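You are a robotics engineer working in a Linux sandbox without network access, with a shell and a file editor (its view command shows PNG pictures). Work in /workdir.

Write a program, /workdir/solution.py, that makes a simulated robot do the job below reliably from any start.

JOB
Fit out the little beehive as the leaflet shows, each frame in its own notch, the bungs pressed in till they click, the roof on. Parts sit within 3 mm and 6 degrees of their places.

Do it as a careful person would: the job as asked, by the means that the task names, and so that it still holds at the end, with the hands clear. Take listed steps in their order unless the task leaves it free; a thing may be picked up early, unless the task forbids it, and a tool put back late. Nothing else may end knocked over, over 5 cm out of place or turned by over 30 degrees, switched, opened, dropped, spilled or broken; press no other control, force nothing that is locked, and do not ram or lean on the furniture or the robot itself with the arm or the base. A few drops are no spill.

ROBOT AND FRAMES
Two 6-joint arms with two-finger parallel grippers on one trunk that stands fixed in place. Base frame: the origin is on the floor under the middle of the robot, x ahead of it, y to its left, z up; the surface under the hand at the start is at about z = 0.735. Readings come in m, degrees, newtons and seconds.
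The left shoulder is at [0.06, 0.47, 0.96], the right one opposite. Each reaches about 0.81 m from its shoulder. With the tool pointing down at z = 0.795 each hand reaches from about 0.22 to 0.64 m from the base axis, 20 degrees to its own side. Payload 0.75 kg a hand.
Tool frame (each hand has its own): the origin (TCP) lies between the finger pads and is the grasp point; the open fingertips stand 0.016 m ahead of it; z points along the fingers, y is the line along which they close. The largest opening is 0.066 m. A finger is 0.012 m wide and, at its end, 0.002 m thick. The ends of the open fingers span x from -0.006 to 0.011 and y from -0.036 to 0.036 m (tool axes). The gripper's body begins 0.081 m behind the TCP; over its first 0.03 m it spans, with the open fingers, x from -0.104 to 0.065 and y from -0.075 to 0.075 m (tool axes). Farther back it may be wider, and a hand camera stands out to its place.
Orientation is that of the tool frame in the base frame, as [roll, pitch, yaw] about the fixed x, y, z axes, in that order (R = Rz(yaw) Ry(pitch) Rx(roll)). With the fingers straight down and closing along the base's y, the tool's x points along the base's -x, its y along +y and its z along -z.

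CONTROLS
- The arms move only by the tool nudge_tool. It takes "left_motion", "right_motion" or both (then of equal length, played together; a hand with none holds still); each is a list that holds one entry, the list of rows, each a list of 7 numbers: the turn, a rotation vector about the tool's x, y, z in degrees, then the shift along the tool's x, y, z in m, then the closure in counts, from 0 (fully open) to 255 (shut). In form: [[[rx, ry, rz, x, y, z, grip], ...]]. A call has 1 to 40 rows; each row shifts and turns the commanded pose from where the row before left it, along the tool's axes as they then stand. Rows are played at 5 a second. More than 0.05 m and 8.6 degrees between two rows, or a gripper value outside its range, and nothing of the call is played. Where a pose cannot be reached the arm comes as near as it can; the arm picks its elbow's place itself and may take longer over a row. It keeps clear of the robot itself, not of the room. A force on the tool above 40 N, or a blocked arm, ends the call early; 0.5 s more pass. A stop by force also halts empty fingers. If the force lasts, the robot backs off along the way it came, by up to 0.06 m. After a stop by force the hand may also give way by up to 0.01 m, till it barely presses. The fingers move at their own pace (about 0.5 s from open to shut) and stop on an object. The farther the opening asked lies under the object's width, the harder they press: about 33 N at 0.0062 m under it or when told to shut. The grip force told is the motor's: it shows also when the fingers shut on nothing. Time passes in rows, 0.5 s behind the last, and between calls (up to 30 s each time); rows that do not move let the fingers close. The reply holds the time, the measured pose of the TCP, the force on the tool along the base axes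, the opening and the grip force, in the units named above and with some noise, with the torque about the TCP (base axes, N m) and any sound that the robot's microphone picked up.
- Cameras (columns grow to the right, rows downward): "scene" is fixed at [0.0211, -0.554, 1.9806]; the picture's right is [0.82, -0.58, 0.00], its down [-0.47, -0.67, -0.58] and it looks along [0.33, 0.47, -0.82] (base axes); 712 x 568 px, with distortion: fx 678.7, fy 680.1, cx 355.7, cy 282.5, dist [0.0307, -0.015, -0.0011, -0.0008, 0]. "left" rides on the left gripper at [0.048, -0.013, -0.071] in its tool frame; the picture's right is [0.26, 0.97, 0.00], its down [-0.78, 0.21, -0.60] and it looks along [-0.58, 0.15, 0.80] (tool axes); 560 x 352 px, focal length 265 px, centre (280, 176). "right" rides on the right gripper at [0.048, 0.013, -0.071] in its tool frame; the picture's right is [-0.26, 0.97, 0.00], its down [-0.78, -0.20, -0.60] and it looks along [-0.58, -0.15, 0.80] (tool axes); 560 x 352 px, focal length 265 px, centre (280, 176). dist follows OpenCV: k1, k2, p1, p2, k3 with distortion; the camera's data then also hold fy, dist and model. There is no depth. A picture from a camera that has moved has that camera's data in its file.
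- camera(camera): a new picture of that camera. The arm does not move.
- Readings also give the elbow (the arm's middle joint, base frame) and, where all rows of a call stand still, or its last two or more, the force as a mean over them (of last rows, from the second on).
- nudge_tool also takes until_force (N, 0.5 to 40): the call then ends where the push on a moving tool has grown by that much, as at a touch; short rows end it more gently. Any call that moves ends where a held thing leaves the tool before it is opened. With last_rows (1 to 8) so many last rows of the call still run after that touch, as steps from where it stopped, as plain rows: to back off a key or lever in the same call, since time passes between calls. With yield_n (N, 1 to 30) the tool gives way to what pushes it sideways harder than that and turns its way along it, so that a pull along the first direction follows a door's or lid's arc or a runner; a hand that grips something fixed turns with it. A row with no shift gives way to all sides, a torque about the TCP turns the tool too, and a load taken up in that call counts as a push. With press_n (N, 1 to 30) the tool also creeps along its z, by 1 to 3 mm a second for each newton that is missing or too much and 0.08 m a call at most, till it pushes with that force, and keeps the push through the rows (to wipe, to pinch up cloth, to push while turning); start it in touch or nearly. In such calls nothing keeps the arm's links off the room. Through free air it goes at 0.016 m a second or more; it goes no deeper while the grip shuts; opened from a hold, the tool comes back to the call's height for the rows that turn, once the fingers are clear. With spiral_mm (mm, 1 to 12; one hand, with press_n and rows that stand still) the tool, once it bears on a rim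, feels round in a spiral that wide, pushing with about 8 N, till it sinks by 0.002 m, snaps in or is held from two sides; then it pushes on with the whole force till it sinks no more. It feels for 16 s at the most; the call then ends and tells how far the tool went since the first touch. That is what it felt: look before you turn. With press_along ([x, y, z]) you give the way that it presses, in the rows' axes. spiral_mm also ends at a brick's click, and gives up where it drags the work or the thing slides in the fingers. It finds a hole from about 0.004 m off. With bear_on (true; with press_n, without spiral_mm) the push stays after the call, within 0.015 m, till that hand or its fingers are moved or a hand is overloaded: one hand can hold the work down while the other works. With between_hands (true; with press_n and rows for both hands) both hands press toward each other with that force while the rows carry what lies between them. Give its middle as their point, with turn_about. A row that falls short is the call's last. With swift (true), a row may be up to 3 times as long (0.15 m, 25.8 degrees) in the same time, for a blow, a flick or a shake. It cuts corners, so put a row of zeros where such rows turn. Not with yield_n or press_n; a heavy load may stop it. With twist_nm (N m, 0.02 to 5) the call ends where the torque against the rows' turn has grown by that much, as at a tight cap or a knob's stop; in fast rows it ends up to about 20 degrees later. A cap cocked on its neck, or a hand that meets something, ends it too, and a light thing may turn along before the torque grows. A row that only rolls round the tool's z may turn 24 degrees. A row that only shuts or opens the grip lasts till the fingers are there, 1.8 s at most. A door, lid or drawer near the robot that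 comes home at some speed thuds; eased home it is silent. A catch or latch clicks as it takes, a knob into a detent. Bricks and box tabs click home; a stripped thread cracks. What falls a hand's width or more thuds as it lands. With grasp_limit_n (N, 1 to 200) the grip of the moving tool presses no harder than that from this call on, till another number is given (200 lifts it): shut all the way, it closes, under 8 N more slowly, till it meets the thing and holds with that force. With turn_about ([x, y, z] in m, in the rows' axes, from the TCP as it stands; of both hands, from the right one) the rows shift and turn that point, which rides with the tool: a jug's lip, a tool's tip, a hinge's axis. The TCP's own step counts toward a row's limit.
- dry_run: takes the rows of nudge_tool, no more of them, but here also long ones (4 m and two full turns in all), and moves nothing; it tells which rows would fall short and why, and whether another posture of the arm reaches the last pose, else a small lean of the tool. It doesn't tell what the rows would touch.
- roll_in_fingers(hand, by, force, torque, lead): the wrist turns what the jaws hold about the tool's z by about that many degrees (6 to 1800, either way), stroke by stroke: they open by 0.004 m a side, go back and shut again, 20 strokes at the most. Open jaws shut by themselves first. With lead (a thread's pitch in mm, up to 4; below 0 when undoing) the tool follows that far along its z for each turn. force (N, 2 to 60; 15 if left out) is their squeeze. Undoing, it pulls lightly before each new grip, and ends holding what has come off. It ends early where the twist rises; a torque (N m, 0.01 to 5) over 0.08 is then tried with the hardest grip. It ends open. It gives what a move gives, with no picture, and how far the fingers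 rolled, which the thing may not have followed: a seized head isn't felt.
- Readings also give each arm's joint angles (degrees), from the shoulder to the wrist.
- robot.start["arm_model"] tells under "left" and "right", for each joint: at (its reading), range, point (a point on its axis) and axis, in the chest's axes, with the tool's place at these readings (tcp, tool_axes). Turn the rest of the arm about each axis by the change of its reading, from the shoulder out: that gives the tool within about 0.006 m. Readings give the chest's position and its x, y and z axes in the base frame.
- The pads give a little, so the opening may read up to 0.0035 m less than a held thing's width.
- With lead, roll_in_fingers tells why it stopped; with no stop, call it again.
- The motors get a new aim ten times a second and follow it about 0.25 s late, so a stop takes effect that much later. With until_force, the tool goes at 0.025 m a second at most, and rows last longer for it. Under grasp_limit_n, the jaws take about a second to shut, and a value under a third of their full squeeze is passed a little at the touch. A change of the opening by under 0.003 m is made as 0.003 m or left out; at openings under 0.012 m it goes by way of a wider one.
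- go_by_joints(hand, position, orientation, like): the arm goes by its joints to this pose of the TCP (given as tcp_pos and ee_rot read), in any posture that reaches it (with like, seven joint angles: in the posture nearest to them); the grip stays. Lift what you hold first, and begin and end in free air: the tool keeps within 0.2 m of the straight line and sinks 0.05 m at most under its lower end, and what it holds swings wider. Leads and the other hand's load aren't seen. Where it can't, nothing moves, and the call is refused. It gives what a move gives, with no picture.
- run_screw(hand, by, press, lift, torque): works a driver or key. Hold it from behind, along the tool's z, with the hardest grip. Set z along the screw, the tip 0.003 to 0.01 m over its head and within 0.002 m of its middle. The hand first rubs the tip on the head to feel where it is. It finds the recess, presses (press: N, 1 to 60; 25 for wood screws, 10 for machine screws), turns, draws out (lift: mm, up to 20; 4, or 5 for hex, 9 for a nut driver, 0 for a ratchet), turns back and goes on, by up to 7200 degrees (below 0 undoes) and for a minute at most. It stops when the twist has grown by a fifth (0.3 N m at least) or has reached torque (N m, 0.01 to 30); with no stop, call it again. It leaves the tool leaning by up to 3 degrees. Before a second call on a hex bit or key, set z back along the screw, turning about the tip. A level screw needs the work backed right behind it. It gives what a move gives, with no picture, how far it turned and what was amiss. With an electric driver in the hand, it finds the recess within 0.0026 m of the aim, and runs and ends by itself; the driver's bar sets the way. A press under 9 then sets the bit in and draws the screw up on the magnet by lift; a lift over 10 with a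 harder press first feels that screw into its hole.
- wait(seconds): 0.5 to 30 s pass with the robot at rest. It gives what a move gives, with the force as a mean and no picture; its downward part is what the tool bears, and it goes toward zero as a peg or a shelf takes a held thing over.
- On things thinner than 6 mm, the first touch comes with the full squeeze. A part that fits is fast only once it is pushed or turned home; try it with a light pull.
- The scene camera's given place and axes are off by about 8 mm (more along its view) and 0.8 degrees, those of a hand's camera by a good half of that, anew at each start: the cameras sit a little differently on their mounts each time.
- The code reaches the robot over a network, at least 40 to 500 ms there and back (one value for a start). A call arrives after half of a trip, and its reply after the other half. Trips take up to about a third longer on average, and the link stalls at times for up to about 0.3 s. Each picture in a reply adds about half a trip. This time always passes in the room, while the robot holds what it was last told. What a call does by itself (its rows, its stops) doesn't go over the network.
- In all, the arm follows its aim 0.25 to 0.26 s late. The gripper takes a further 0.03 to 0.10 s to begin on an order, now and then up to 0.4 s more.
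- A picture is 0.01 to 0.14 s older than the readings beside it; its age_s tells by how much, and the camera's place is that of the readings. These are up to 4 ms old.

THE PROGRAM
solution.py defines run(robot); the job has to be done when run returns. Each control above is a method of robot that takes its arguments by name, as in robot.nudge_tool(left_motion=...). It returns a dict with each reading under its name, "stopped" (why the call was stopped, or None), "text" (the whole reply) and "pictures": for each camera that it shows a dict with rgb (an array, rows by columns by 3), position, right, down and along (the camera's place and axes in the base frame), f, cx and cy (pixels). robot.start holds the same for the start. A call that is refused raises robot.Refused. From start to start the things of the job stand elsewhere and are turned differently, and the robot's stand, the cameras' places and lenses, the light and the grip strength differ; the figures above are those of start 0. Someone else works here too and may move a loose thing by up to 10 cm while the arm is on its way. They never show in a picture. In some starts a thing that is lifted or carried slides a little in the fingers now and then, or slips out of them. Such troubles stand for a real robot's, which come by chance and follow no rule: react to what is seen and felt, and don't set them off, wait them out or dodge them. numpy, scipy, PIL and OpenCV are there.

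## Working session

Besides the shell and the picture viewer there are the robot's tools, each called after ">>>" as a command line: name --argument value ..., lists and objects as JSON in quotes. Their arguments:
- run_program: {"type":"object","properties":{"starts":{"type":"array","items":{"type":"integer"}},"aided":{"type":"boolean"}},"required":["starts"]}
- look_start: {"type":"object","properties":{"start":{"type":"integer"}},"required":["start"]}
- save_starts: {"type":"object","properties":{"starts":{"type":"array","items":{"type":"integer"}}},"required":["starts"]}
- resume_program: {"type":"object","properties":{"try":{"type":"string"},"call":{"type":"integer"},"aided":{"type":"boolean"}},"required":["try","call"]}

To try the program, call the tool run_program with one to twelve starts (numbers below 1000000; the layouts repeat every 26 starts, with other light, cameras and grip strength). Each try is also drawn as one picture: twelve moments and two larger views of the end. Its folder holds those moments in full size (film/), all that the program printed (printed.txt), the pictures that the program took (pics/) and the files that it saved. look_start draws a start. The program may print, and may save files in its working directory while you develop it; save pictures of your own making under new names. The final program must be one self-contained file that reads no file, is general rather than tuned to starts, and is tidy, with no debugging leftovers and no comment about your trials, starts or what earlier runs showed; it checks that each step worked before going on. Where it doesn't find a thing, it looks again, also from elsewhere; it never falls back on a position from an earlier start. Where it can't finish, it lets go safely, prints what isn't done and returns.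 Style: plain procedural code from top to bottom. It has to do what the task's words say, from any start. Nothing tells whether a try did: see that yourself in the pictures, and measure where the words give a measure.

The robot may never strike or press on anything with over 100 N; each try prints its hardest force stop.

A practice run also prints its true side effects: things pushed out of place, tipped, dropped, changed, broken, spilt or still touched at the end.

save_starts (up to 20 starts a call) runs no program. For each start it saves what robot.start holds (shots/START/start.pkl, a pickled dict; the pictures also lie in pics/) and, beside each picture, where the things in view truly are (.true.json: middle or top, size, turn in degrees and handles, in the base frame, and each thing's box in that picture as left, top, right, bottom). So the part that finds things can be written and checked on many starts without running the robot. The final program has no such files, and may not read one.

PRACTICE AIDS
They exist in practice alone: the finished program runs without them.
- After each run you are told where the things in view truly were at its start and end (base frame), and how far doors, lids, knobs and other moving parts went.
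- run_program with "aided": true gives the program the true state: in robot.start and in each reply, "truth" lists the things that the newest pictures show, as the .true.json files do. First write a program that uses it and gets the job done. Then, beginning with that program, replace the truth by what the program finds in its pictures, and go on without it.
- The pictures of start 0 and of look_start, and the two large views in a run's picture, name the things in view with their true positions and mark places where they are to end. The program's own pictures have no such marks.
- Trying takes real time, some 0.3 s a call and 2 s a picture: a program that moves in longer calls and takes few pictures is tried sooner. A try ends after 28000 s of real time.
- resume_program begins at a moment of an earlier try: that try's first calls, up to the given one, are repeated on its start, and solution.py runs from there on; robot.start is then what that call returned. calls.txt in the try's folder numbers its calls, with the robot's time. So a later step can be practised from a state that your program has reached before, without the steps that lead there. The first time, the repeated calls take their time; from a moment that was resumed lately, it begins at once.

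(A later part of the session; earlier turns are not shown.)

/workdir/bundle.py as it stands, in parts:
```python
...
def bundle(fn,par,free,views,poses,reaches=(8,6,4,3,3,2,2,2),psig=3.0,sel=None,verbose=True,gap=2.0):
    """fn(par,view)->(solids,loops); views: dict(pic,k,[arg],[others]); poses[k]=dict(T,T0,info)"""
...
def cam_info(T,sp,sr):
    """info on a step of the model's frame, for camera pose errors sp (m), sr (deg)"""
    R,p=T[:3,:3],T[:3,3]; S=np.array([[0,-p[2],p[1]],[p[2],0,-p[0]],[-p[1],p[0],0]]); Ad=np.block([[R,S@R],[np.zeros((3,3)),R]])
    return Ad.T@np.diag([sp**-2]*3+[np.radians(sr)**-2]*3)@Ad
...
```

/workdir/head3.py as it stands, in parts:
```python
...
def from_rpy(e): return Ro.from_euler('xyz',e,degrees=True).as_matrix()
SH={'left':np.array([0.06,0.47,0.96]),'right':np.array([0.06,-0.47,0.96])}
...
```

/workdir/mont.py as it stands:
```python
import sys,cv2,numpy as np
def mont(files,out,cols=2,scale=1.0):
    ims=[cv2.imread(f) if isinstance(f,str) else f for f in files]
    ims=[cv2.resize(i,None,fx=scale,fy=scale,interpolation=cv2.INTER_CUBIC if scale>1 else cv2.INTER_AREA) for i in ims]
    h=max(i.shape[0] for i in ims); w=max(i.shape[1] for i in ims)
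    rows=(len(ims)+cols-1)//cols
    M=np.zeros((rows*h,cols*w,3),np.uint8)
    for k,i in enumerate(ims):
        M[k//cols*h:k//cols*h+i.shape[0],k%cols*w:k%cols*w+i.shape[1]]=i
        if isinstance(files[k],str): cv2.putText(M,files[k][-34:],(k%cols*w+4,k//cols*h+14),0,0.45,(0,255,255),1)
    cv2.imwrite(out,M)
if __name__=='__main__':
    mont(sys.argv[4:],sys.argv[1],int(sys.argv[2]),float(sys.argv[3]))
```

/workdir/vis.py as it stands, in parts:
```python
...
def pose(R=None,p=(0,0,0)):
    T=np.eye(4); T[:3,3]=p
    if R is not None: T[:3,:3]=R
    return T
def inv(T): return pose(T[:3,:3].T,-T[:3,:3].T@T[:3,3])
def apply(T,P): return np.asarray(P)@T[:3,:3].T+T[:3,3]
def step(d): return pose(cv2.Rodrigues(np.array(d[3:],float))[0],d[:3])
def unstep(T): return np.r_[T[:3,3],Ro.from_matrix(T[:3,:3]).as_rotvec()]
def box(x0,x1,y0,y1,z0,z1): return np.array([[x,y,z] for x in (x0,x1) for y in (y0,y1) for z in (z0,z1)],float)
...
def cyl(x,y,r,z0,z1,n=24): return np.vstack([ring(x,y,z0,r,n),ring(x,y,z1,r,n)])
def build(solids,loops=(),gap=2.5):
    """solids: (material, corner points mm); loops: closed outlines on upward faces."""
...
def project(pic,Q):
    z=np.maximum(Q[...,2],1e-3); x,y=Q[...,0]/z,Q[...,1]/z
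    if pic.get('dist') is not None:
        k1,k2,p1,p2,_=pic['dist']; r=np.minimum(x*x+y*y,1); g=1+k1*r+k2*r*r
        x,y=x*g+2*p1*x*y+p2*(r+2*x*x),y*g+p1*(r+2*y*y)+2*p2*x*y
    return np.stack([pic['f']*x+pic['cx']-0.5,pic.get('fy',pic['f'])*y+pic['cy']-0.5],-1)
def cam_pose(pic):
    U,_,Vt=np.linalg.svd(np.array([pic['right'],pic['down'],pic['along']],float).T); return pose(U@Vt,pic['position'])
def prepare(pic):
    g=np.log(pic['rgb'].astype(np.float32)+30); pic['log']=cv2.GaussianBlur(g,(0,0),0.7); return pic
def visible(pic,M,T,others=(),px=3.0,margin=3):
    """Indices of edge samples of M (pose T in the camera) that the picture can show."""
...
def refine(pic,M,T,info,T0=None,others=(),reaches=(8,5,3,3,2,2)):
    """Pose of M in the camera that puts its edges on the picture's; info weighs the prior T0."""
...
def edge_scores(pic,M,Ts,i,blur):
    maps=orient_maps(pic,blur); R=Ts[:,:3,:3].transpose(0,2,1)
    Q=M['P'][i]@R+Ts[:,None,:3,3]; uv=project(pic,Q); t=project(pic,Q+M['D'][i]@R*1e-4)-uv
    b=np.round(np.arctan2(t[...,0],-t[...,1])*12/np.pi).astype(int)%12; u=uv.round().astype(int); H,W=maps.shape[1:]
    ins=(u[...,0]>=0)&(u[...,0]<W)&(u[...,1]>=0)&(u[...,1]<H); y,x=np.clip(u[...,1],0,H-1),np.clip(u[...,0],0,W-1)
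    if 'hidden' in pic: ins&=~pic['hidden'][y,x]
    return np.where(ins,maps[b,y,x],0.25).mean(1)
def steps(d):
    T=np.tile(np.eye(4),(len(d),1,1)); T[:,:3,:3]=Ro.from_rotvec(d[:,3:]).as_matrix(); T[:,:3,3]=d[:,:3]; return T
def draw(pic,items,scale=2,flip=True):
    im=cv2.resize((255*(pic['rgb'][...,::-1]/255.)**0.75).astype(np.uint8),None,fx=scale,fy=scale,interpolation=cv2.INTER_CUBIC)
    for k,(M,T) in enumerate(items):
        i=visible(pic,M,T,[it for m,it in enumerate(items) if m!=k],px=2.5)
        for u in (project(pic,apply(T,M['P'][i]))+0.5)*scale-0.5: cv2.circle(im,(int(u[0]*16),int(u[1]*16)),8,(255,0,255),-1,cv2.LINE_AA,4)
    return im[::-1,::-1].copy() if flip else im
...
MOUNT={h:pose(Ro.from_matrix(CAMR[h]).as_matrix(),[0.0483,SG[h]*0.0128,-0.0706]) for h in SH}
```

View /workdir/v/a.png

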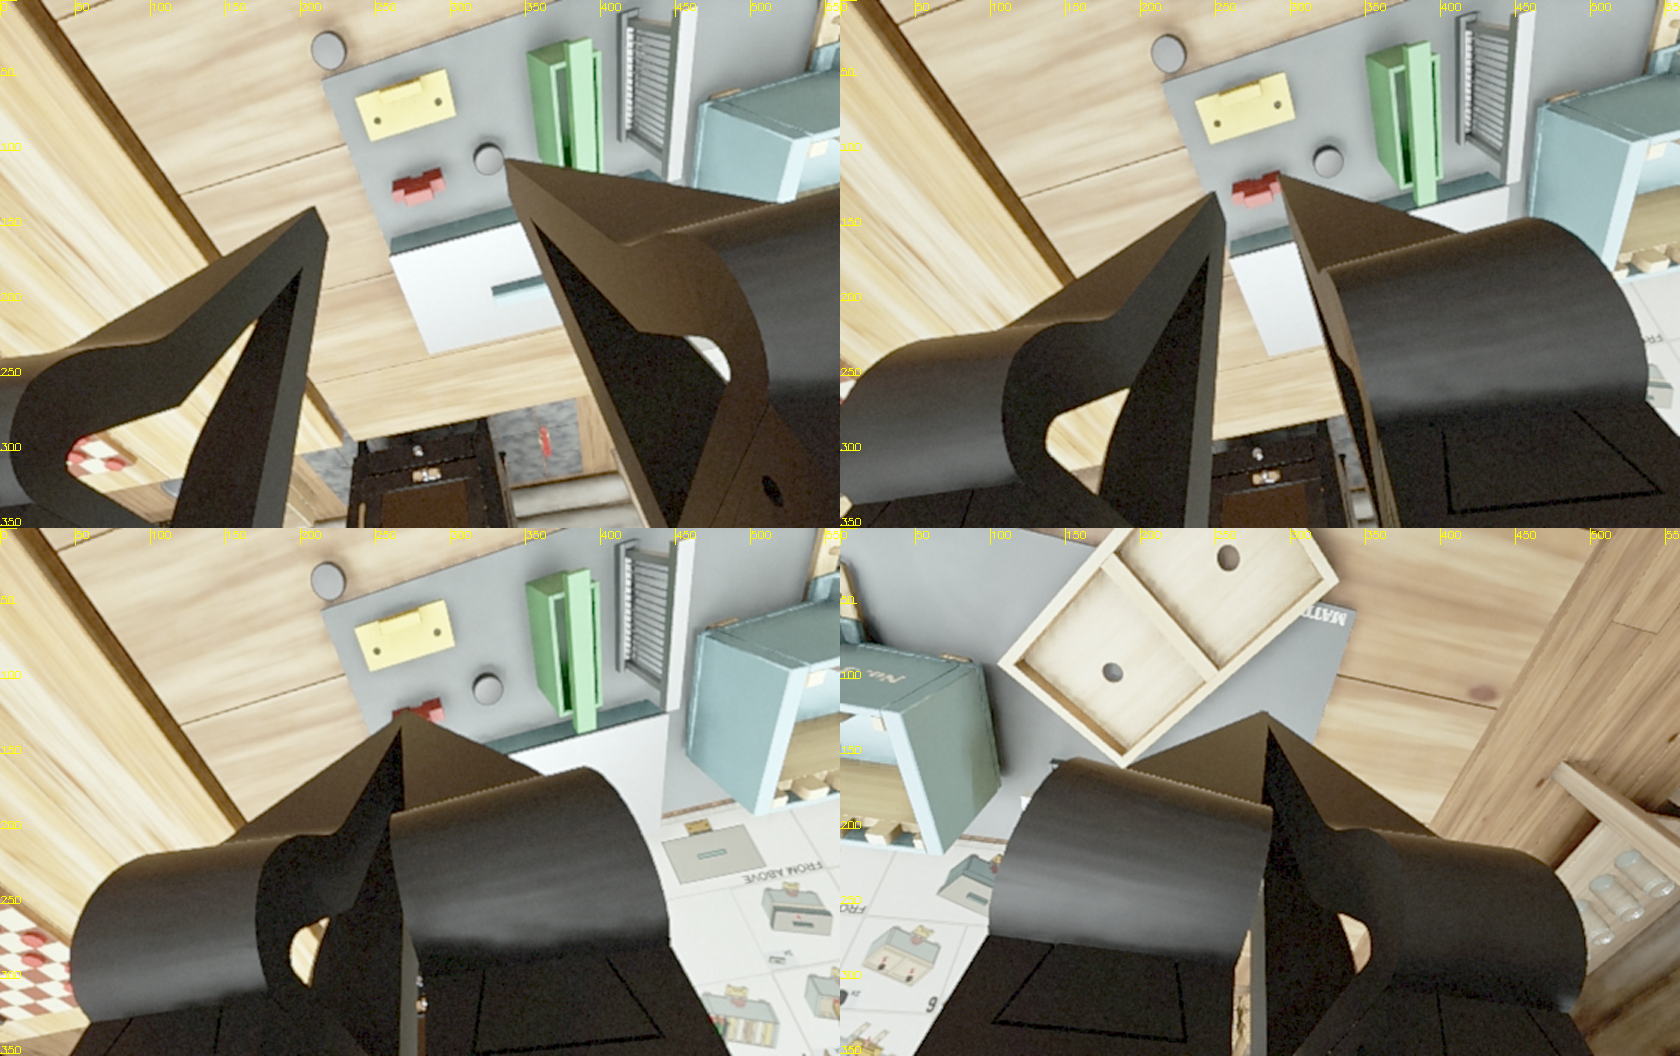

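```bash
cd /workdir && cat > t2.py <<'E'
import pickle
from bundle import *
from scipy.optimize import least_squares
L=pickle.load(open('runs/011_start16/log.pkl','rb'))
W={i:L[i][L[i]['h']+'_grip_width']*1000 for i in range(36,46)}
pic=L[36]['pictures']['right']
pts=[(36,1,'A',361,100),(38,1,'A',337,106),(40,1,'A',315,111),(42,1,'A',293,114.5),(44,1,'A',269,121),(36,1,'B',361.5,126),(38,1,'B',338.5,130),
(36,-1,'A',190,142),(38,-1,'A',209.5,138),(40,-1,'A',229,133),(42,-1,'A',250,127.5),(36,-1,'B',200,162),(38,-1,'B',219,158),(40,-1,'B',237,153),(42,-1,'B',257,148)]
lines=[(36,1,'BD',475,352),(36,-1,'BD',142,352),(38,1,'BD',436,352),(38,-1,'BD',189,352),(40,1,'BD',393,352),(40,-1,'BD',215,352),(42,-1,'BD',243,352),(42,1,'BD',352,352),
(36,1,'EF',560,121.5),(36,-1,'EF',37,230),(38,1,'EF',520,135),(38,-1,'EF',55,227),(40,1,'EF',463,144),(40,-1,'EF',85,224),(42,1,'EF',413,155),(42,-1,'EF',113,218),(44,1,'EF',362,165),(44,-1,'EF',155,209),
(36,1,'GH',463,153),(38,1,'GH',416,163),(40,1,'GH',366,173),(42,1,'GH',320,181),(36,-1,'GH',70,236),(38,-1,'GH',103,228),(40,-1,'GH',138,220),(42,-1,'GH',175,212),(44,-1,'GH',219,204),
(44,1,'KL',261,191),(44,1,'KL',388,159),(44,-1,'KL',200,205),(44,-1,'KL',105,217),(42,1,'KL',325,178),(42,1,'KL',458,145),(42,-1,'KL',165,213),(42,-1,'KL',60,226),(40,1,'KL',385,167),(40,1,'KL',530,131)]
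def P_(x):
    A=x[6:9];B=x[9:12]
    return dict(A=A,B=B,D=np.r_[x[12:14],-40],E=A+[0,x[14],0],F=np.r_[x[15:17],-40],G=A,H=np.r_[x[17:19],-40],K=np.r_[x[19],10,x[20]],L=np.r_[x[19],30,x[20]])
def f(x):
    T=step(x[:6])@inv(MOUNT['right']); Q=P_(x); r=[]
    pr=lambda n,i,s: project(pic,apply(T,np.array([Q[n][0],s*(W[i]/2+Q[n][1]),Q[n][2]])/1000))
    for i,s,n,u,v in pts: r+=list(pr(n,i,s)-[u,v])
    for i,s,n,u,v in lines:
        a,b=pr(n[0],i,s),pr(n[1],i,s); d=(b-a)/np.linalg.norm(b-a); e=[u,v]-a; r.append(d[0]*e[1]-d[1]*e[0])
    return np.r_[r,x[:3]/0.004,x[3:6]/0.009,x[14]-1]
r=least_squares(f,np.r_[np.zeros(6),8,0,18,-1,0,19,-10,6,1,20,25,20,6,23,-38],x_scale=np.r_[[.001]*6,[1]*15],loss='soft_l1'); print(r.x[:6]*1000,P_(r.x),r.fun.round(1))
E
python3 t2.py
```

```text
[-1.965  0.382  0.288  0.462  4.543 -2.637] {'A': array([ 6.931,  0.471, 21.816]), 'B': array([-1.618, -0.325, 19.532]), 'D': array([-20.116,   4.526, -40.   ]), 'E': array([ 6.931,  1.27 , 21.816]), 'F': array([ 19.172,  27.326, -40.   ]), 'G': array([ 6.931,  0.471, 21.816]), 'H': array([ 19.245,   6.649, -40.   ]), 'K': array([ 11.663,  10.   , -23.336]), 'L': array([ 11.663,  30.   , -23.336])} [-0.8 -0.2 -0.4 -0.3  0.   0.1 -0.6  2.2  2.8  0.9 -0.  -1.7  0.2 -0.3 -0.   0.3  0.1 -0.6 -0.5 -0.3 -0.6 -0.  -0.3  0.3 -0.1 -0.2  0.4  0.5  0.8  0.7  1.7 15.3 -3.4 -3.1 -0.3 -1.3  2.2  0.6  0.1
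 -1.3 -0.5  1.6 -0.9 -1.5 -0.9  0.5  2.  -3.3  3.5 -0.4  1.5 -1.3 -0.7  1.1  1.3  2.6 -2.1  2.1 -3.1 -3.3  4.4  2.6 -2.5 -4.   4.8  4.1 -1.4 -0.5  0.1  0.1  0.1  0.5 -0.3 -0.2]
```

```bash
cd /workdir && cat > fing.py <<'E'
from bundle import *
FP=dict(xa=7,za=21,xb=-1.6,zb=20,ya=0,yb=0,t=1.3,xc=19.2,yc=6.5,xd=-20,yd=5,yf=27.3,xk=17,zk=-40,rk=11,y0=6.5,y1=30)
def finger(p,w):
    S=[]
    for s in (1,-1):
        C=np.array([[p['xa'],p['ya'],p['za']],[p['xb'],p['yb'],p['zb']],[p['xa'],p['ya']+p['t'],p['za']],[p['xb'],p['yb']+p['t'],p['zb']],[p['xc'],p['yc'],-40],[p['xd'],p['yd'],-40],[p['xc'],p['yf'],-40],[p['xd'],p['yf'],-40]])
        a=np.arange(20)*np.pi/10
        B=np.vstack([np.c_[p['xk']+p['rk']*np.cos(a),np.full(20,y),p['zk']+p['rk']*np.sin(a)] for y in (p['y0'],p['y1'])])
        S+=[('wedge',(C+[0,w/2,0])*[1,s,1]),('bulge',(B+[0,w/2,0])*[1,s,1])]
    return S,[]
E
cat > t3.py <<'E'
import pickle
from fing import *
from mont import mont
L=pickle.load(open('runs/011_start16/log.pkl','rb'))
views=[dict(pic=prepare(L[i]['pictures'][L[i]['h']]),k=L[i]['h'],arg=L[i][L[i]['h']+'_grip_width']*1000) for i in range(36,46,2)]
T=step(np.array([-1.965,0.382,0.288,0.462,4.543,-2.637])/1000)@inv(MOUNT['right'])
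poses={'right':dict(T=T,T0=inv(MOUNT['right']),info=cam_info(T,0.004,0.5))}
def sel(M,i,v):
    eye=inv(poses[v['k']]['T'])[:3,3]; d=eye-M['P'][i]
    sil=((d*M['n1'][i]).sum(1)>0)!=((d*M['n2'][i]).sum(1)>0)
    return np.where(M['mat'][i]=='bulge',M['convex'][i],sil&(M['P'][i,2]>-0.039))
p=bundle(finger,FP,[k for k in FP if k not in('yc',)],views,poses,reaches=(20,15,12,8,8,6,4,3,3,2,2),sel=sel,gap=0.5)
print(unstep(poses['right']['T']@MOUNT['right'])*1000)
mont([draw(v['pic'],[(v['M'],poses[v['k']]['T'])],1.5,False) for v in views[:1]+views[2:]],'v/a.png',2,1)
E
python3 t3.py
```

```text
xa=7.88(1.35) za=20.92(1.63) xb=-1.60(1.35) zb=20.66(1.60) ya=0.23(0.21) yb=0.19(0.12) t=1.51(0.51) xc=20.21(1.35) xd=-22.68(1.40) yd=5.72(0.18) yf=27.74(0.98) xk=17.22(1.29) zk=-41.41(1.54) rk=10.72(0.05) y0=5.84(0.07) y1=31.09(0.12)
scores 0.56 0.49 0.49 0.39 0.21
[-1.212  0.523  1.579  0.083 -3.512  2.801]
```

View /workdir/v/a.png

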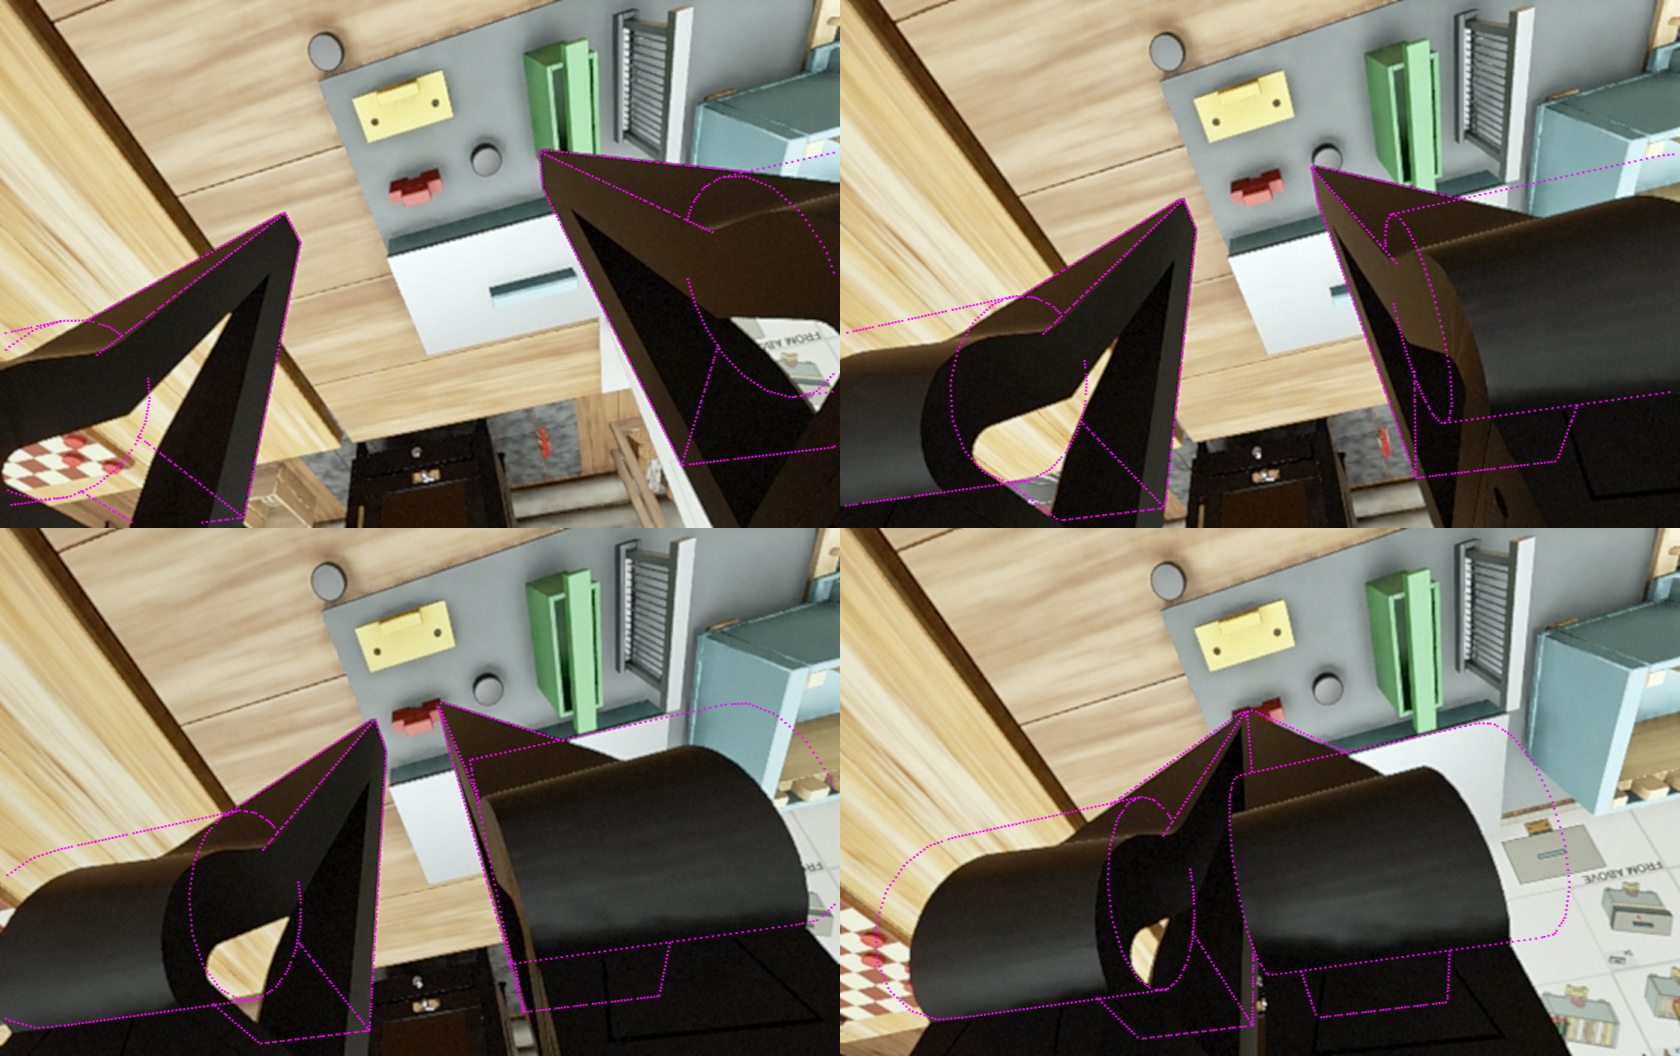

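```bash
cd /workdir && cat > t4.py <<'E'
import pickle
from fing import *
from mont import mont
from scipy.optimize import least_squares
L=pickle.load(open('runs/011_start16/log.pkl','rb')); pic=L[36]['pictures']['right']
T=step(np.array([-1.212,0.523,1.579,0.083,-3.512,2.801])/1000)@inv(MOUNT['right'])
ob=[(0,-1,0,170,262),(0,-1,0,185,217),(16,-1,0,108,275),(16,-1,0,125,228),(33,-1,0,54,287),(33,-1,0,75,237),(49,-1,0,7,300),(0,-1,1,47,291),(0,-1,1,70,232),(0,1,1,446,272),(0,1,1,430,205),(0,1,1,395,161),(16,1,1,539,251),(16,1,1,510,175),(16,1,1,465,146),(49,1,0,511,250),(49,1,0,490,180),(49,1,0,455,156),(33,1,0,405,177),(33,1,0,428,250)]
a=np.linspace(-1,2.5,600)
def f(x):
    r=[]
    for w,s,e,u,v in ob:
        C=np.c_[x[0]+x[2]*np.cos(a),np.full(600,s*(w/2+x[3+e])),x[1]+x[2]*np.sin(a)]/1000
        r.append(np.linalg.norm(project(pic,apply(T,C))-[u,v],axis=1).min())
    return r
r=least_squares(f,[20,-46,9,7,25],diff_step=1e-3); print(r.x,np.round(r.fun,1))
FP.update(xa=7.88,za=20.92,xb=-1.6,zb=20.66,ya=.23,yb=.19,t=1.5,xc=20.2,xd=-22.7,yd=5.7,yf=27.7,xk=r.x[0],zk=r.x[1],rk=r.x[2],y0=r.x[3],y1=r.x[4])
views=[dict(pic=prepare(L[i]['pictures'][L[i]['h']]),k=L[i]['h'],arg=L[i][L[i]['h']+'_grip_width']*1000) for i in range(36,46)]
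poses={h:dict(T=T if h=='right' else inv(MOUNT[h]),T0=inv(MOUNT[h]),info=cam_info(T,0.004,0.5)) for h in SH}
def sel(M,i,v):
    eye=inv(poses[v['k']]['T'])[:3,3]; d=eye-M['P'][i]
    sil=((d*M['n1'][i]).sum(1)>0)!=((d*M['n2'][i]).sum(1)>0)
    return sil&np.where(M['mat'][i]=='bulge',M['convex'][i]&(M['P'][i,2]>FP['zk']/1000-0.002),(M['P'][i,2]>-0.039))
bundle(finger,FP,[],views,poses,reaches=(20,15,12,8,8,6,4),sel=sel,gap=0.5)
p=bundle(finger,FP,[k for k in FP if k not in('yc',)],views,poses,reaches=(8,6,4,3,3,2,2),sel=sel,gap=0.5)
for h in SH: print(unstep(poses[h]['T']@MOUNT[h])*1000)
# all starts
sv=[]
for s in range(26):
    st=pickle.load(open(f'shots/{s}/start.pkl','rb'))
    for h in SH:
        pc=prepare(st['pictures'][h]); T0=inv(cam_pose(pc))@pose(from_rpy(st[h+'_ee_rot']),st[h+'_tcp_pos'])
        poses[s,h]=dict(T=T0,T0=T0,info=cam_info(T0,0.003,0.4)); sv.append(dict(pic=pc,k=(s,h),arg=66.0))
G=np.array([unstep(poses[s,h]['T0']@MOUNT[h]) for s in range(26) for h in ['left']]); print('given',G.mean(0)*1000,G.std(0)*1000)
G=np.array([unstep(poses[s,h]['T0']@MOUNT[h]) for s in range(26) for h in ['right']]); print('given',G.mean(0)*1000,G.std(0)*1000)
bundle(finger,p,[],sv,poses,reaches=(20,15,12,8,8,6,4,3,2),sel=sel,gap=0.5)
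G=np.array([unstep(poses[v['k']]['T']@inv(poses[v['k']]['T0'])) for v in sv]); print('err',G.mean(0)*1000,G.std(0)*1000)
pickle.dump((p,poses),open('v/fing.pkl','wb'))
mont([draw(v['pic'],[(v['M'],poses[v['k']]['T'])],1,False) for v in views[:1]+views[5:7]+views[8:]+sv[:4]],'v/a.png',3,1)
E
time python3 t4.py
```

```text
[ 14.396 -45.1    11.763   7.39   25.863] [5.7 8.5 1.6 0.5 1.1 1.9 0.5 4.2 2.7 7.4 2.9 2.  3.2 7.8 1.5 2.3 6.4 2.3 4.5 0.3]

scores 0.81 0.72 0.80 0.77 0.75 0.70 0.60 0.63 0.21 0.19
xa=7.66(1.26) za=21.46(1.42) xb=-1.70(1.26) zb=20.93(1.41) ya=0.17(0.14) yb=0.03(0.08) t=1.55(0.30) xc=20.29(1.26) xd=-23.62(1.31) yd=6.04(0.16) yf=28.42(0.66) xk=14.30(1.22) zk=-46.18(1.36) rk=12.89(0.12) y0=7.83(0.10) y1=26.20(0.17)
scores 0.84 0.78 0.84 0.79 0.77 0.75 0.66 0.69 0.24 0.19
[  0.401   0.224   1.263  -3.274 -13.477   1.988]
[-1.535  1.495  0.668  7.314 -0.68   2.977]
given [ 0.742  0.06  -0.069 -0.701  0.301 -0.131] [0.179 0.194 0.139 0.783 0.986 1.112]
given [ 1.004  0.292 -0.342 -0.698  0.296  0.182] [0.113 0.763 0.106 0.927 0.927 0.944]

scores 0.85 0.95 0.78 0.86 0.45 0.88 0.38 0.47 0.44 0.35 0.41 0.48 0.89 0.44 0.79 0.28 0.63 0.44 0.41 0.47 0.55 0.41 0.46 0.28 0.77 0.92 0.51 0.51 0.87 0.62
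err [-0.15   0.838 -1.959  0.83   0.094 -0.679] [1.433 1.898 3.066 3.227 4.625 5.49 ]
real	0m3.376s
user	0m3.115s
sys	0m0.476s
```

View /workdir/v/a.png

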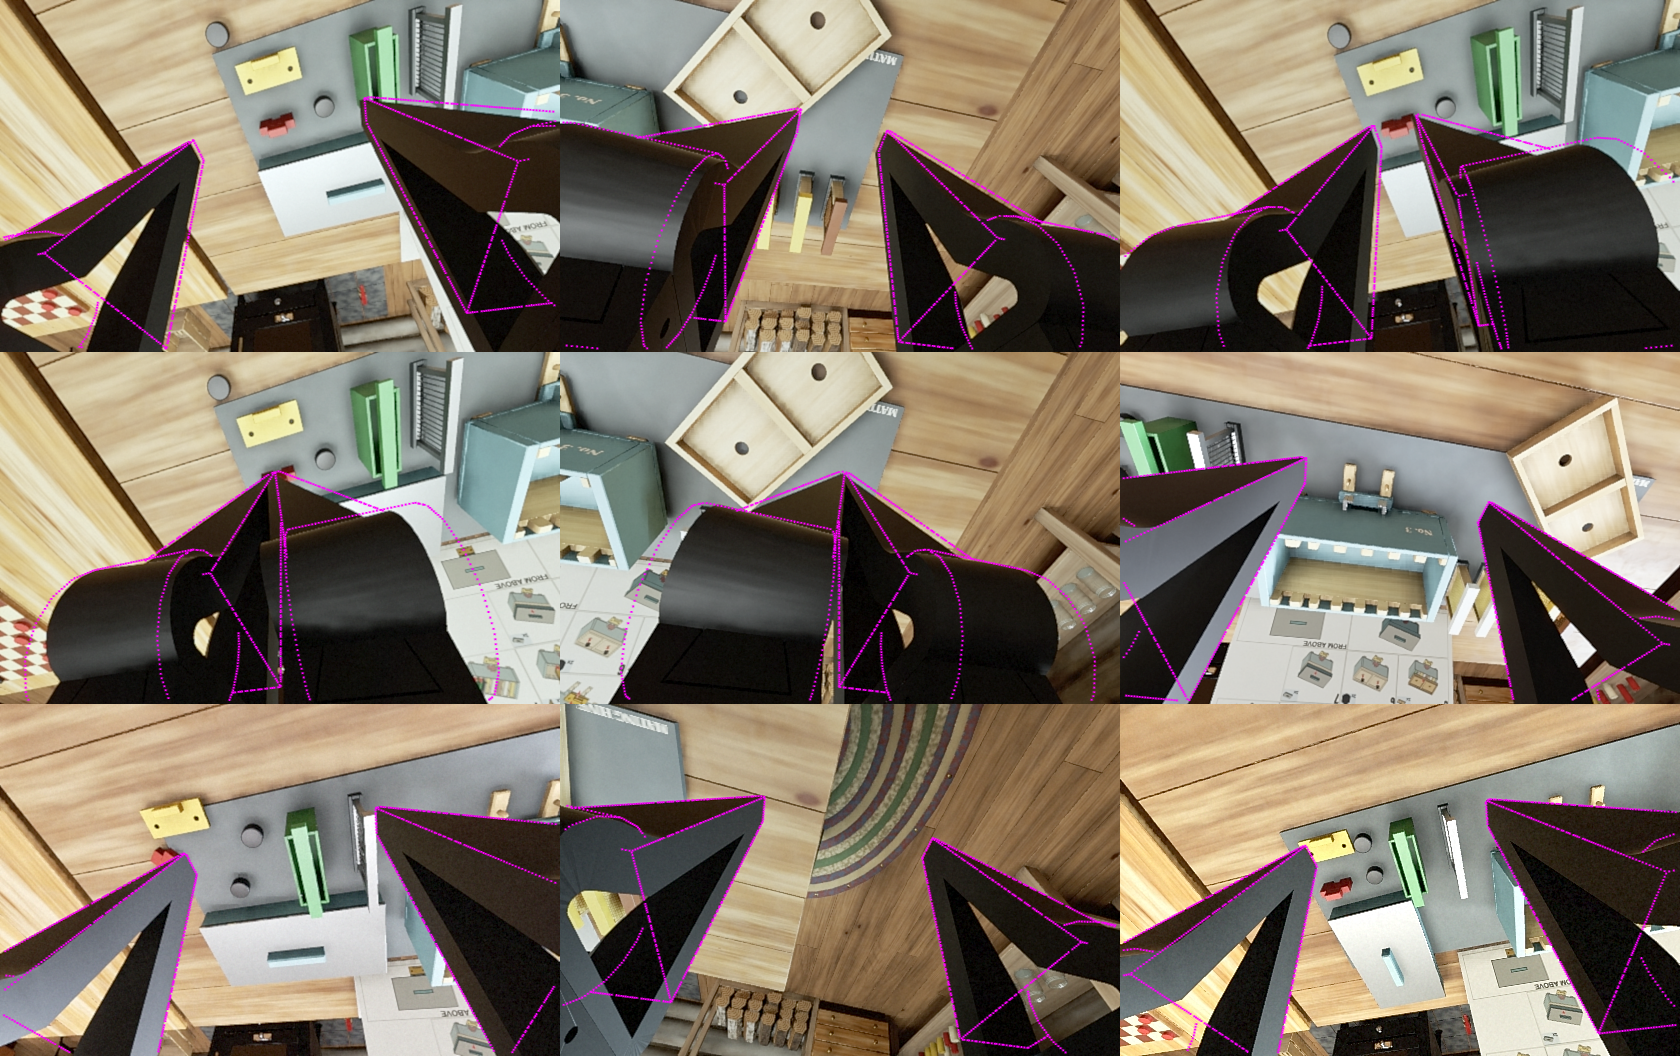

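```bash
cd /workdir && cat > t5.py <<'E'
import pickle
from fing import *
p,poses=pickle.load(open('v/fing.pkl','rb'))
M=build(*finger(p,66),gap=0.5); rng=np.random.default_rng(0)
def silh(M,i,T):
    d=inv(T)[:3,3]-M['P'][i]; sil=((d*M['n1'][i]).sum(1)>0)!=((d*M['n2'][i]).sum(1)>0)
    return sil&(M['mat'][i]=='wedge')&(M['P'][i,2]>-0.036)
sv=[];P={}
for s in range(26):
    st=pickle.load(open(f'shots/{s}/start.pkl','rb'))
    for h in SH:
        pc=prepare(st['pictures'][h]); T0=poses[s,h]['T0']
        i=visible(pc,M,T0); i=i[silh(M,i,T0)][::3]
        Ts=steps(rng.normal(size=(3000,6))*[.003,.003,.003,.006,.006,.006])@T0
        sc=edge_scores(pc,M,Ts,i,4); best=[]
        for j in np.argsort(-sc)[:4]:
            v=[dict(pic=pc,k=0,arg=66.0)]; q={0:dict(T=Ts[j],T0=T0,info=cam_info(T0,0.003,0.4))}
            bundle(finger,p,[],v,q,reaches=(8,5,3,2),sel=lambda M,i,v:silh(M,i,q[0]['T']),gap=0.5,verbose=False); best.append((v[0]['score'],j,q[0]))
        best.sort(key=lambda b:-b[0]); P[s,h]=best[0][2]; sv.append(dict(pic=pc,k=(s,h),arg=66.0)); del pc['bins'],pc['maps',4]
        print(round(best[0][0],2),end=' ')
L=pickle.load(open('runs/011_start16/log.pkl','rb'))
views=[dict(pic=prepare(L[i]['pictures'][L[i]['h']]),k=(16,L[i]['h']),arg=L[i][L[i]['h']+'_grip_width']*1000) for i in range(36,44)]
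for v in views: v['k']=(16,v['k'][1])
p=bundle(finger,p,'xa za xb zb ya yb t xc xd yd yf'.split(),sv+views,P,reaches=(5,4,3,3,2,2,2),sel=lambda M,i,v:silh(M,i,P[v['k']]['T']),gap=0.5,psig=5)
G=np.array([unstep(P[v['k']]['T']@inv(P[v['k']]['T0'])) for v in sv]); print('err',G.mean(0)*1000,G.std(0)*1000); print([round(v['score'],2) for v in views])
pickle.dump((p,P),open('v/fing2.pkl','wb'))
E
time python3 t5.py
```

```text
0.9 0.95 0.95 0.95 0.77 0.95 0.96 0.97 0.72 0.96 0.69 0.94 0.95 0.97 0.93 0.93 0.95 0.7 0.94 0.96 0.97 0.93 0.94 0.93 0.93 0.97 0.68 0.96 0.96 0.94 0.97 0.94 0.98 0.95 0.98 0.93 0.96 0.96 0.78 0.93 0.94 0.94 0.94 0.96 0.94 0.94 0.95 0.9 0.94 0.96 0.98 0.97 xa=7.99(0.43) za=18.21(0.48) xb=-1.55(0.43) zb=17.63(0.47) ya=0.36(0.09) yb=0.10(0.07) t=1.49(0.15) xc=19.97(0.43) xd=-22.12(0.46) yd=5.73(0.09) yf=26.67(0.34)
scores 0.92 0.96 0.97 0.97 0.78 0.96 0.98 0.97 0.75 0.96 0.70 0.95 0.96 0.98 0.95 0.95 0.96 0.71 0.95 0.98 0.98 0.94 0.97 0.95 0.95 0.97 0.71 0.96 0.97 0.96
err [-0.234 -0.044 -0.099  0.282 -0.208 -0.154] [2.794 2.84  4.437 4.398 5.103 5.512]
[np.float64(0.96), np.float64(0.92), np.float64(0.96), np.float64(0.95), np.float64(0.96), np.float64(0.95), np.float64(0.81), np.float64(0.88)]
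real	0m11.401s
user	0m10.931s
sys	0m0.689s
```

```bash
cd /workdir
cat > zoom.py <<'E'
import pickle,sys,cv2,numpy as np
from mont import mont
def zoom(pic,x0,y0,w,h,sc,flip=True,g=0.75):
    im=pic['rgb'][...,::-1]
    if flip: im=im[::-1,::-1]
    return cv2.resize((255*(im[y0:y0+h,x0:x0+w]/255.)**g).astype(np.uint8),None,fx=sc,fy=sc,interpolation=cv2.INTER_CUBIC)
if __name__=='__main__':
    L=pickle.load(open(sys.argv[1],'rb')); w,h,sc,cols=map(int,sys.argv[2:6]); ims=[]
    for a in sys.argv[6:]:
        i,x,y=map(int,a.split(',')); im=zoom(L[i]['pictures'][L[i]['h']],x,y,w,h,sc); cv2.putText(im,a,(3,14),0,0.5,(0,255,255),1); ims.append(im)
    mont(ims,'v/a.png',cols,1)
E
python3 zoom.py runs/011_start16/log.pkl 200 140 4 2 64,90,212 31,170,150 27,180,190 28,170,200 61,170,170 62,150,100
```

```text
(no output)
```

View /workdir/v/a.png

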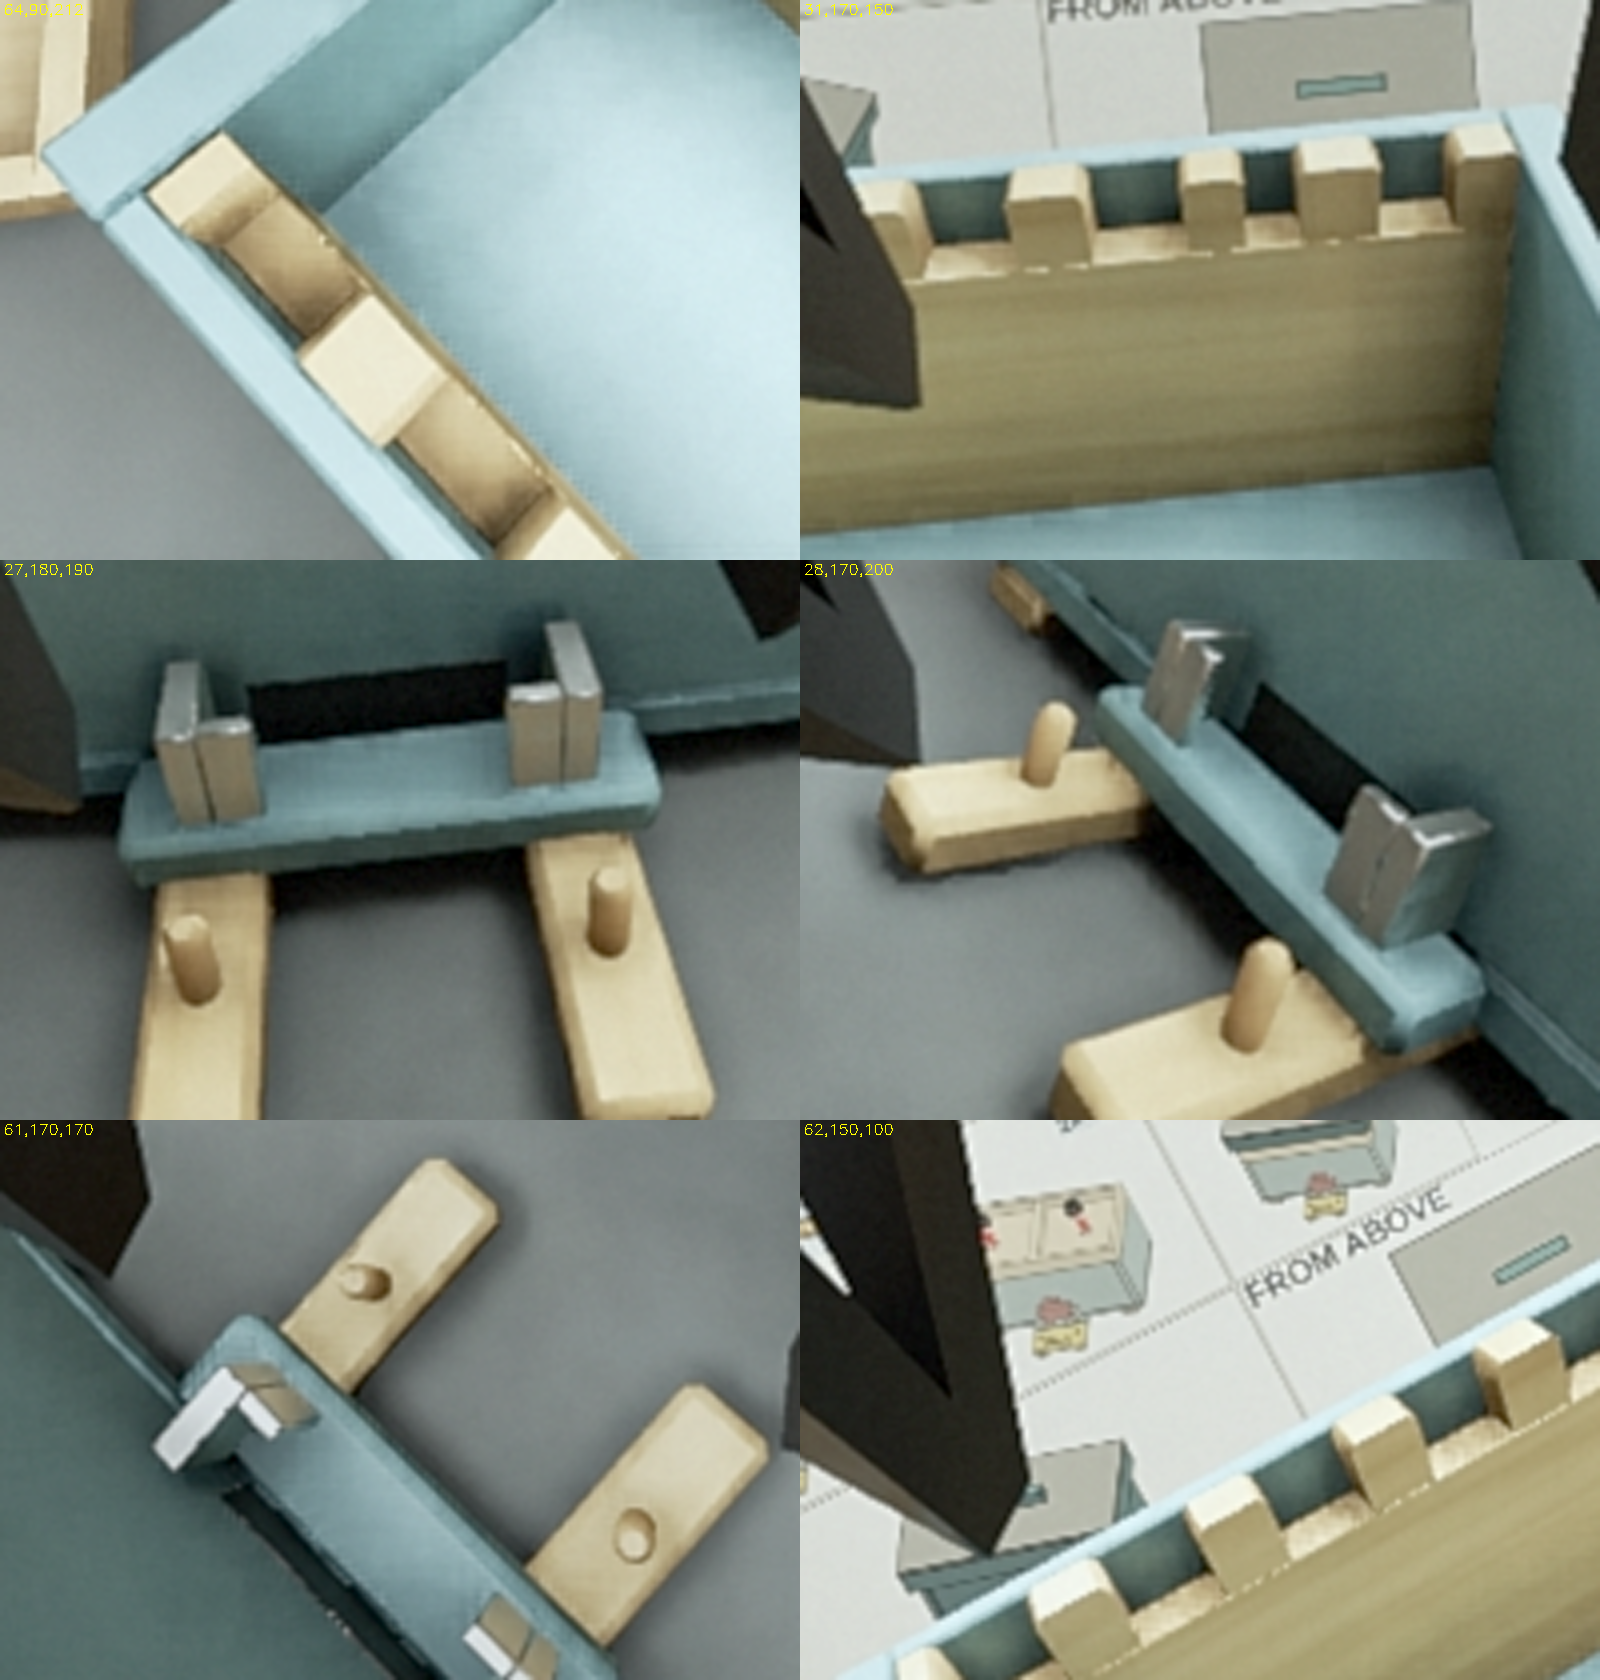

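```bash
cd /workdir && cat > models.py <<'E'
from bundle import *
import pickle
def finger_solids(w):
    S=[]
    for s in (1,-1):
        W=np.array([[8,.36,18.2],[-1.55,.1,17.6],[8,1.85,18.2],[-1.55,1.6,17.6],[21,7,-45],[-27.5,7.2,-55],[21,28.8,-45],[-27.5,33,-55]])
        B=cyl(14.5,-49.4,12.9,7.8,25,16)[:,[0,2,1]]
        S+=[('wedge',(W+[0,w/2,0])*[1,s,1]),('bulge',(B+[0,w/2,0])*[1,s,1]),('base',(box(-25,24,8,25,-66,-52)+[0,w/2,0])*[1,s,1])]
    return S
def hide(pic,Tct,w):
    m=np.zeros(pic['rgb'].shape[:2],np.uint8)
    for _,C in finger_solids(w*1000):
        cv2.fillConvexPoly(m,cv2.convexHull(np.clip(project(pic,apply(Tct,C/1000)),-9e3,9e3).round().astype(np.int32)),1)
    pic['hidden']=cv2.dilate(m,np.ones((5,5),np.uint8))>0; return pic
def load16():
    L=pickle.load(open('runs/011_start16/log.pkl','rb'))[:67]; P=pickle.load(open('v/fing2.pkl','rb'))[1]
    for r in L:
        h=r['h']; pic=prepare(r['pictures'][h]); Tct=P[16,h]['T']; hide(pic,Tct,r[h+'_grip_width']); r['pic']=pic; r['Tct']=Tct
        r['tool']=pose(from_rpy(r[h+'_ee_rot']),r[h+'_tcp_pos']); r['Tcw']=Tct@inv(r['tool'])
    return L
def loft(*layers):
    return np.vstack([[[x,y,z] for x in (x0,x1) for y in (y0,y1)] for x0,x1,y0,y1,z in layers]).astype(float)
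def mirror(S,axis):
    m=np.ones(3); m[axis]=-1; return S+[(n,C*m) for n,C in S]
HP=dict(zb=6,tw=6,te=10,tl=12,zl=102,zf=14,zt=116,tap=1,tz=4,sl=19,sw=36,sz0=9,sz1=15,gy=26,gt=4,gx=16,gf=3,gl=6,gz=29,by=29,bw=7,bx=124,bz0=2,bz1=9,px=98,pr=2.3,pz=19,ew=20,ez=23,fx0=48,fx1=64,fy0=100,fy1=120)
for k,y in enumerate([107,87,74,54,41,21,8,-12,-25,-45,-56,-70,-84,-104]): HP[f'y{k}']=y
def hive(p,arg=None):
    g=type('p',(),p); xi=66-g.tw; xl=xi-g.tl; ye=127-g.te
    S=mirror([('teal',box(xi,66,-ye,ye,g.zf,117)),('wood',box(xl,xi,-ye,ye,g.zf,g.zl))],0)+mirror([('teal',box(-66,66,ye,127,g.zf,117))],1)+[('teal',box(-66,66,-127,127,g.zb,g.zf))]
    Y=[ye]+[p[f'y{k}'] for k in range(14)]+[-ye]
    for k in range(8):
        a,b=Y[2*k+1],Y[2*k]
        S+=mirror([('wood',loft((xl,xi,a,b,g.zl),(xl,xi,a,b,g.zt-g.tz),(xl,xi,a+g.tap*(k<7),b-g.tap*(k>0),g.zt)))],0)
    S+=[('teal',box(-66-g.sl,-66,-g.sw,g.sw,g.sz0,g.sz1))]
    S+=mirror([('metal',box(-66-g.gx,-66,g.gy,g.gy+g.gt,g.sz1,g.gz)),('metal',box(-66-g.gx,-66-g.gx+g.gf,g.gy-g.gl,g.gy,g.sz1,g.gz)),
       ('wood',box(-g.bx,-66,g.by-g.bw,g.by+g.bw,g.bz0,g.bz1)),('peg',cyl(-g.px,g.by,g.pr,g.bz1,g.pz,12))],1)
    S+=[('black',box(-66.3,-66,-g.ew,g.ew,g.sz1,g.ez))]
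    S+=mirror(mirror([('wood',box(g.fx0,g.fx1,g.fy0,g.fy1,0,g.zb))],0),1)
    return S,[]
rng=np.random.default_rng(0)
def about(T,pivot,sp,sr,n):
    """n poses: camera moved by sp, turned by sr about the pivot (camera frame)"""
    return pose(None,pivot)@steps(rng.normal(size=(n,6))*np.r_[[sp]*3,[np.radians(sr)]*3])@pose(None,-np.array(pivot))@T
def search(pic,M,T,Ts,info,others=(),keep=6,blur=6,nmax=120):
    i=visible({k:v for k,v in pic.items() if k!='hidden'},M,T,others,margin=-20); i=i[::max(1,len(i)//nmax)]
    sc=edge_scores(pic,M,Ts,i,blur); res=[]
    for j in np.argsort(-sc)[:keep]:
        res.append(refine(pic,M,Ts[j],info,T,others,(12,10,8,6,4,3,2,2)))
    return max(res,key=lambda r:r[2])
E
cat > t6.py <<'E'
from models import *
from mont import mont
import time
L=load16(); M=build(*hive(HP)); H=pose(None,[0.555,0.015,0.744]); print(len(M['P']))
ims=[];out={}
for k in list(range(26,36))+list(range(60,67)):
    r=L[k]; T0=r['Tcw']@H; t=time.time()
    T,A,s,n=search(r['pic'],M,T0,about(T0,apply(r['Tct'],[0,0,-0.1]),0.005,2.5,4000),cam_info(T0,0.015,4)); out[k]=T
    E=inv(r['tool'])@H@inv(T)@r['Tct']; d=unstep(E); print(k,r['h'],round(s,2),n,(d[:3]*1000).round(1),np.degrees(d[3:]).round(1),round(time.time()-t,2))
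    ims.append(draw(r['pic'],[(M,T)],1))
pickle.dump(out,open('v/hiveT.pkl','wb'))
mont(ims,'v/a.png',4,0.75)
E
python3 t6.py
```

```text
3619
26 right 0.45 479 [ 4.9 -5.7 -1.1] [-0.4 -0.7  3.1] 0.31
27 right 0.43 1152 [ 1.5  1.9 -5.6] [-2.   1.2  2.6] 0.4
28 right 0.45 523 [4.8 1.  9. ] [-3.3 -0.1  3.3] 0.31
29 right 0.47 483 [-1.8  0.6 -3.1] [ 0.4 -3.2  1.8] 0.27
30 right 0.48 884 [1.8 5.5 0.8] [-2.1 -1.1  1.1] 0.37
31 right 0.42 724 [ -6.    6.2 -13. ] [-0.8  4.9  2.6] 0.3
32 right 0.36 723 [-6.7 -1.6 -7.8] [-2.2 -0.1  2.8] 0.32
33 right 0.47 859 [-2.2  8.5 -8.7] [0.5 3.5 3.5] 0.34
34 right 0.43 1008 [-9.3 -1.5 -4.2] [ 2.1 -0.   0.9] 0.39
35 right 0.52 938 [ 1.8  3.8 -6.6] [-1.7  1.2  2. ] 0.35
60 left 0.48 566 [-3.  -0.6 -7.7] [1.2 0.8 2.6] 0.31
61 left 0.49 483 [ 3.   2.1 -0.2] [ 0.2 -2.3  3.2] 0.27
62 left 0.44 926 [-0.7  1.8 -6.7] [-0.3  1.1  2.4] 0.36
63 left 0.49 682 [-6.7 -0.3 -3.4] [0.4 4.4 0.7] 0.28
64 left 0.53 848 [-3.9 -1.6 -3.8] [-2.2  2.4  1.6] 0.32
65 left 0.47 973 [-0.8 -4.9 -1.2] [-2.2  1.4  2.8] 0.36
66 left 0.5 952 [-8.8 -2.5 -8.3] [-1.7  2.6  1.4] 0.34
```

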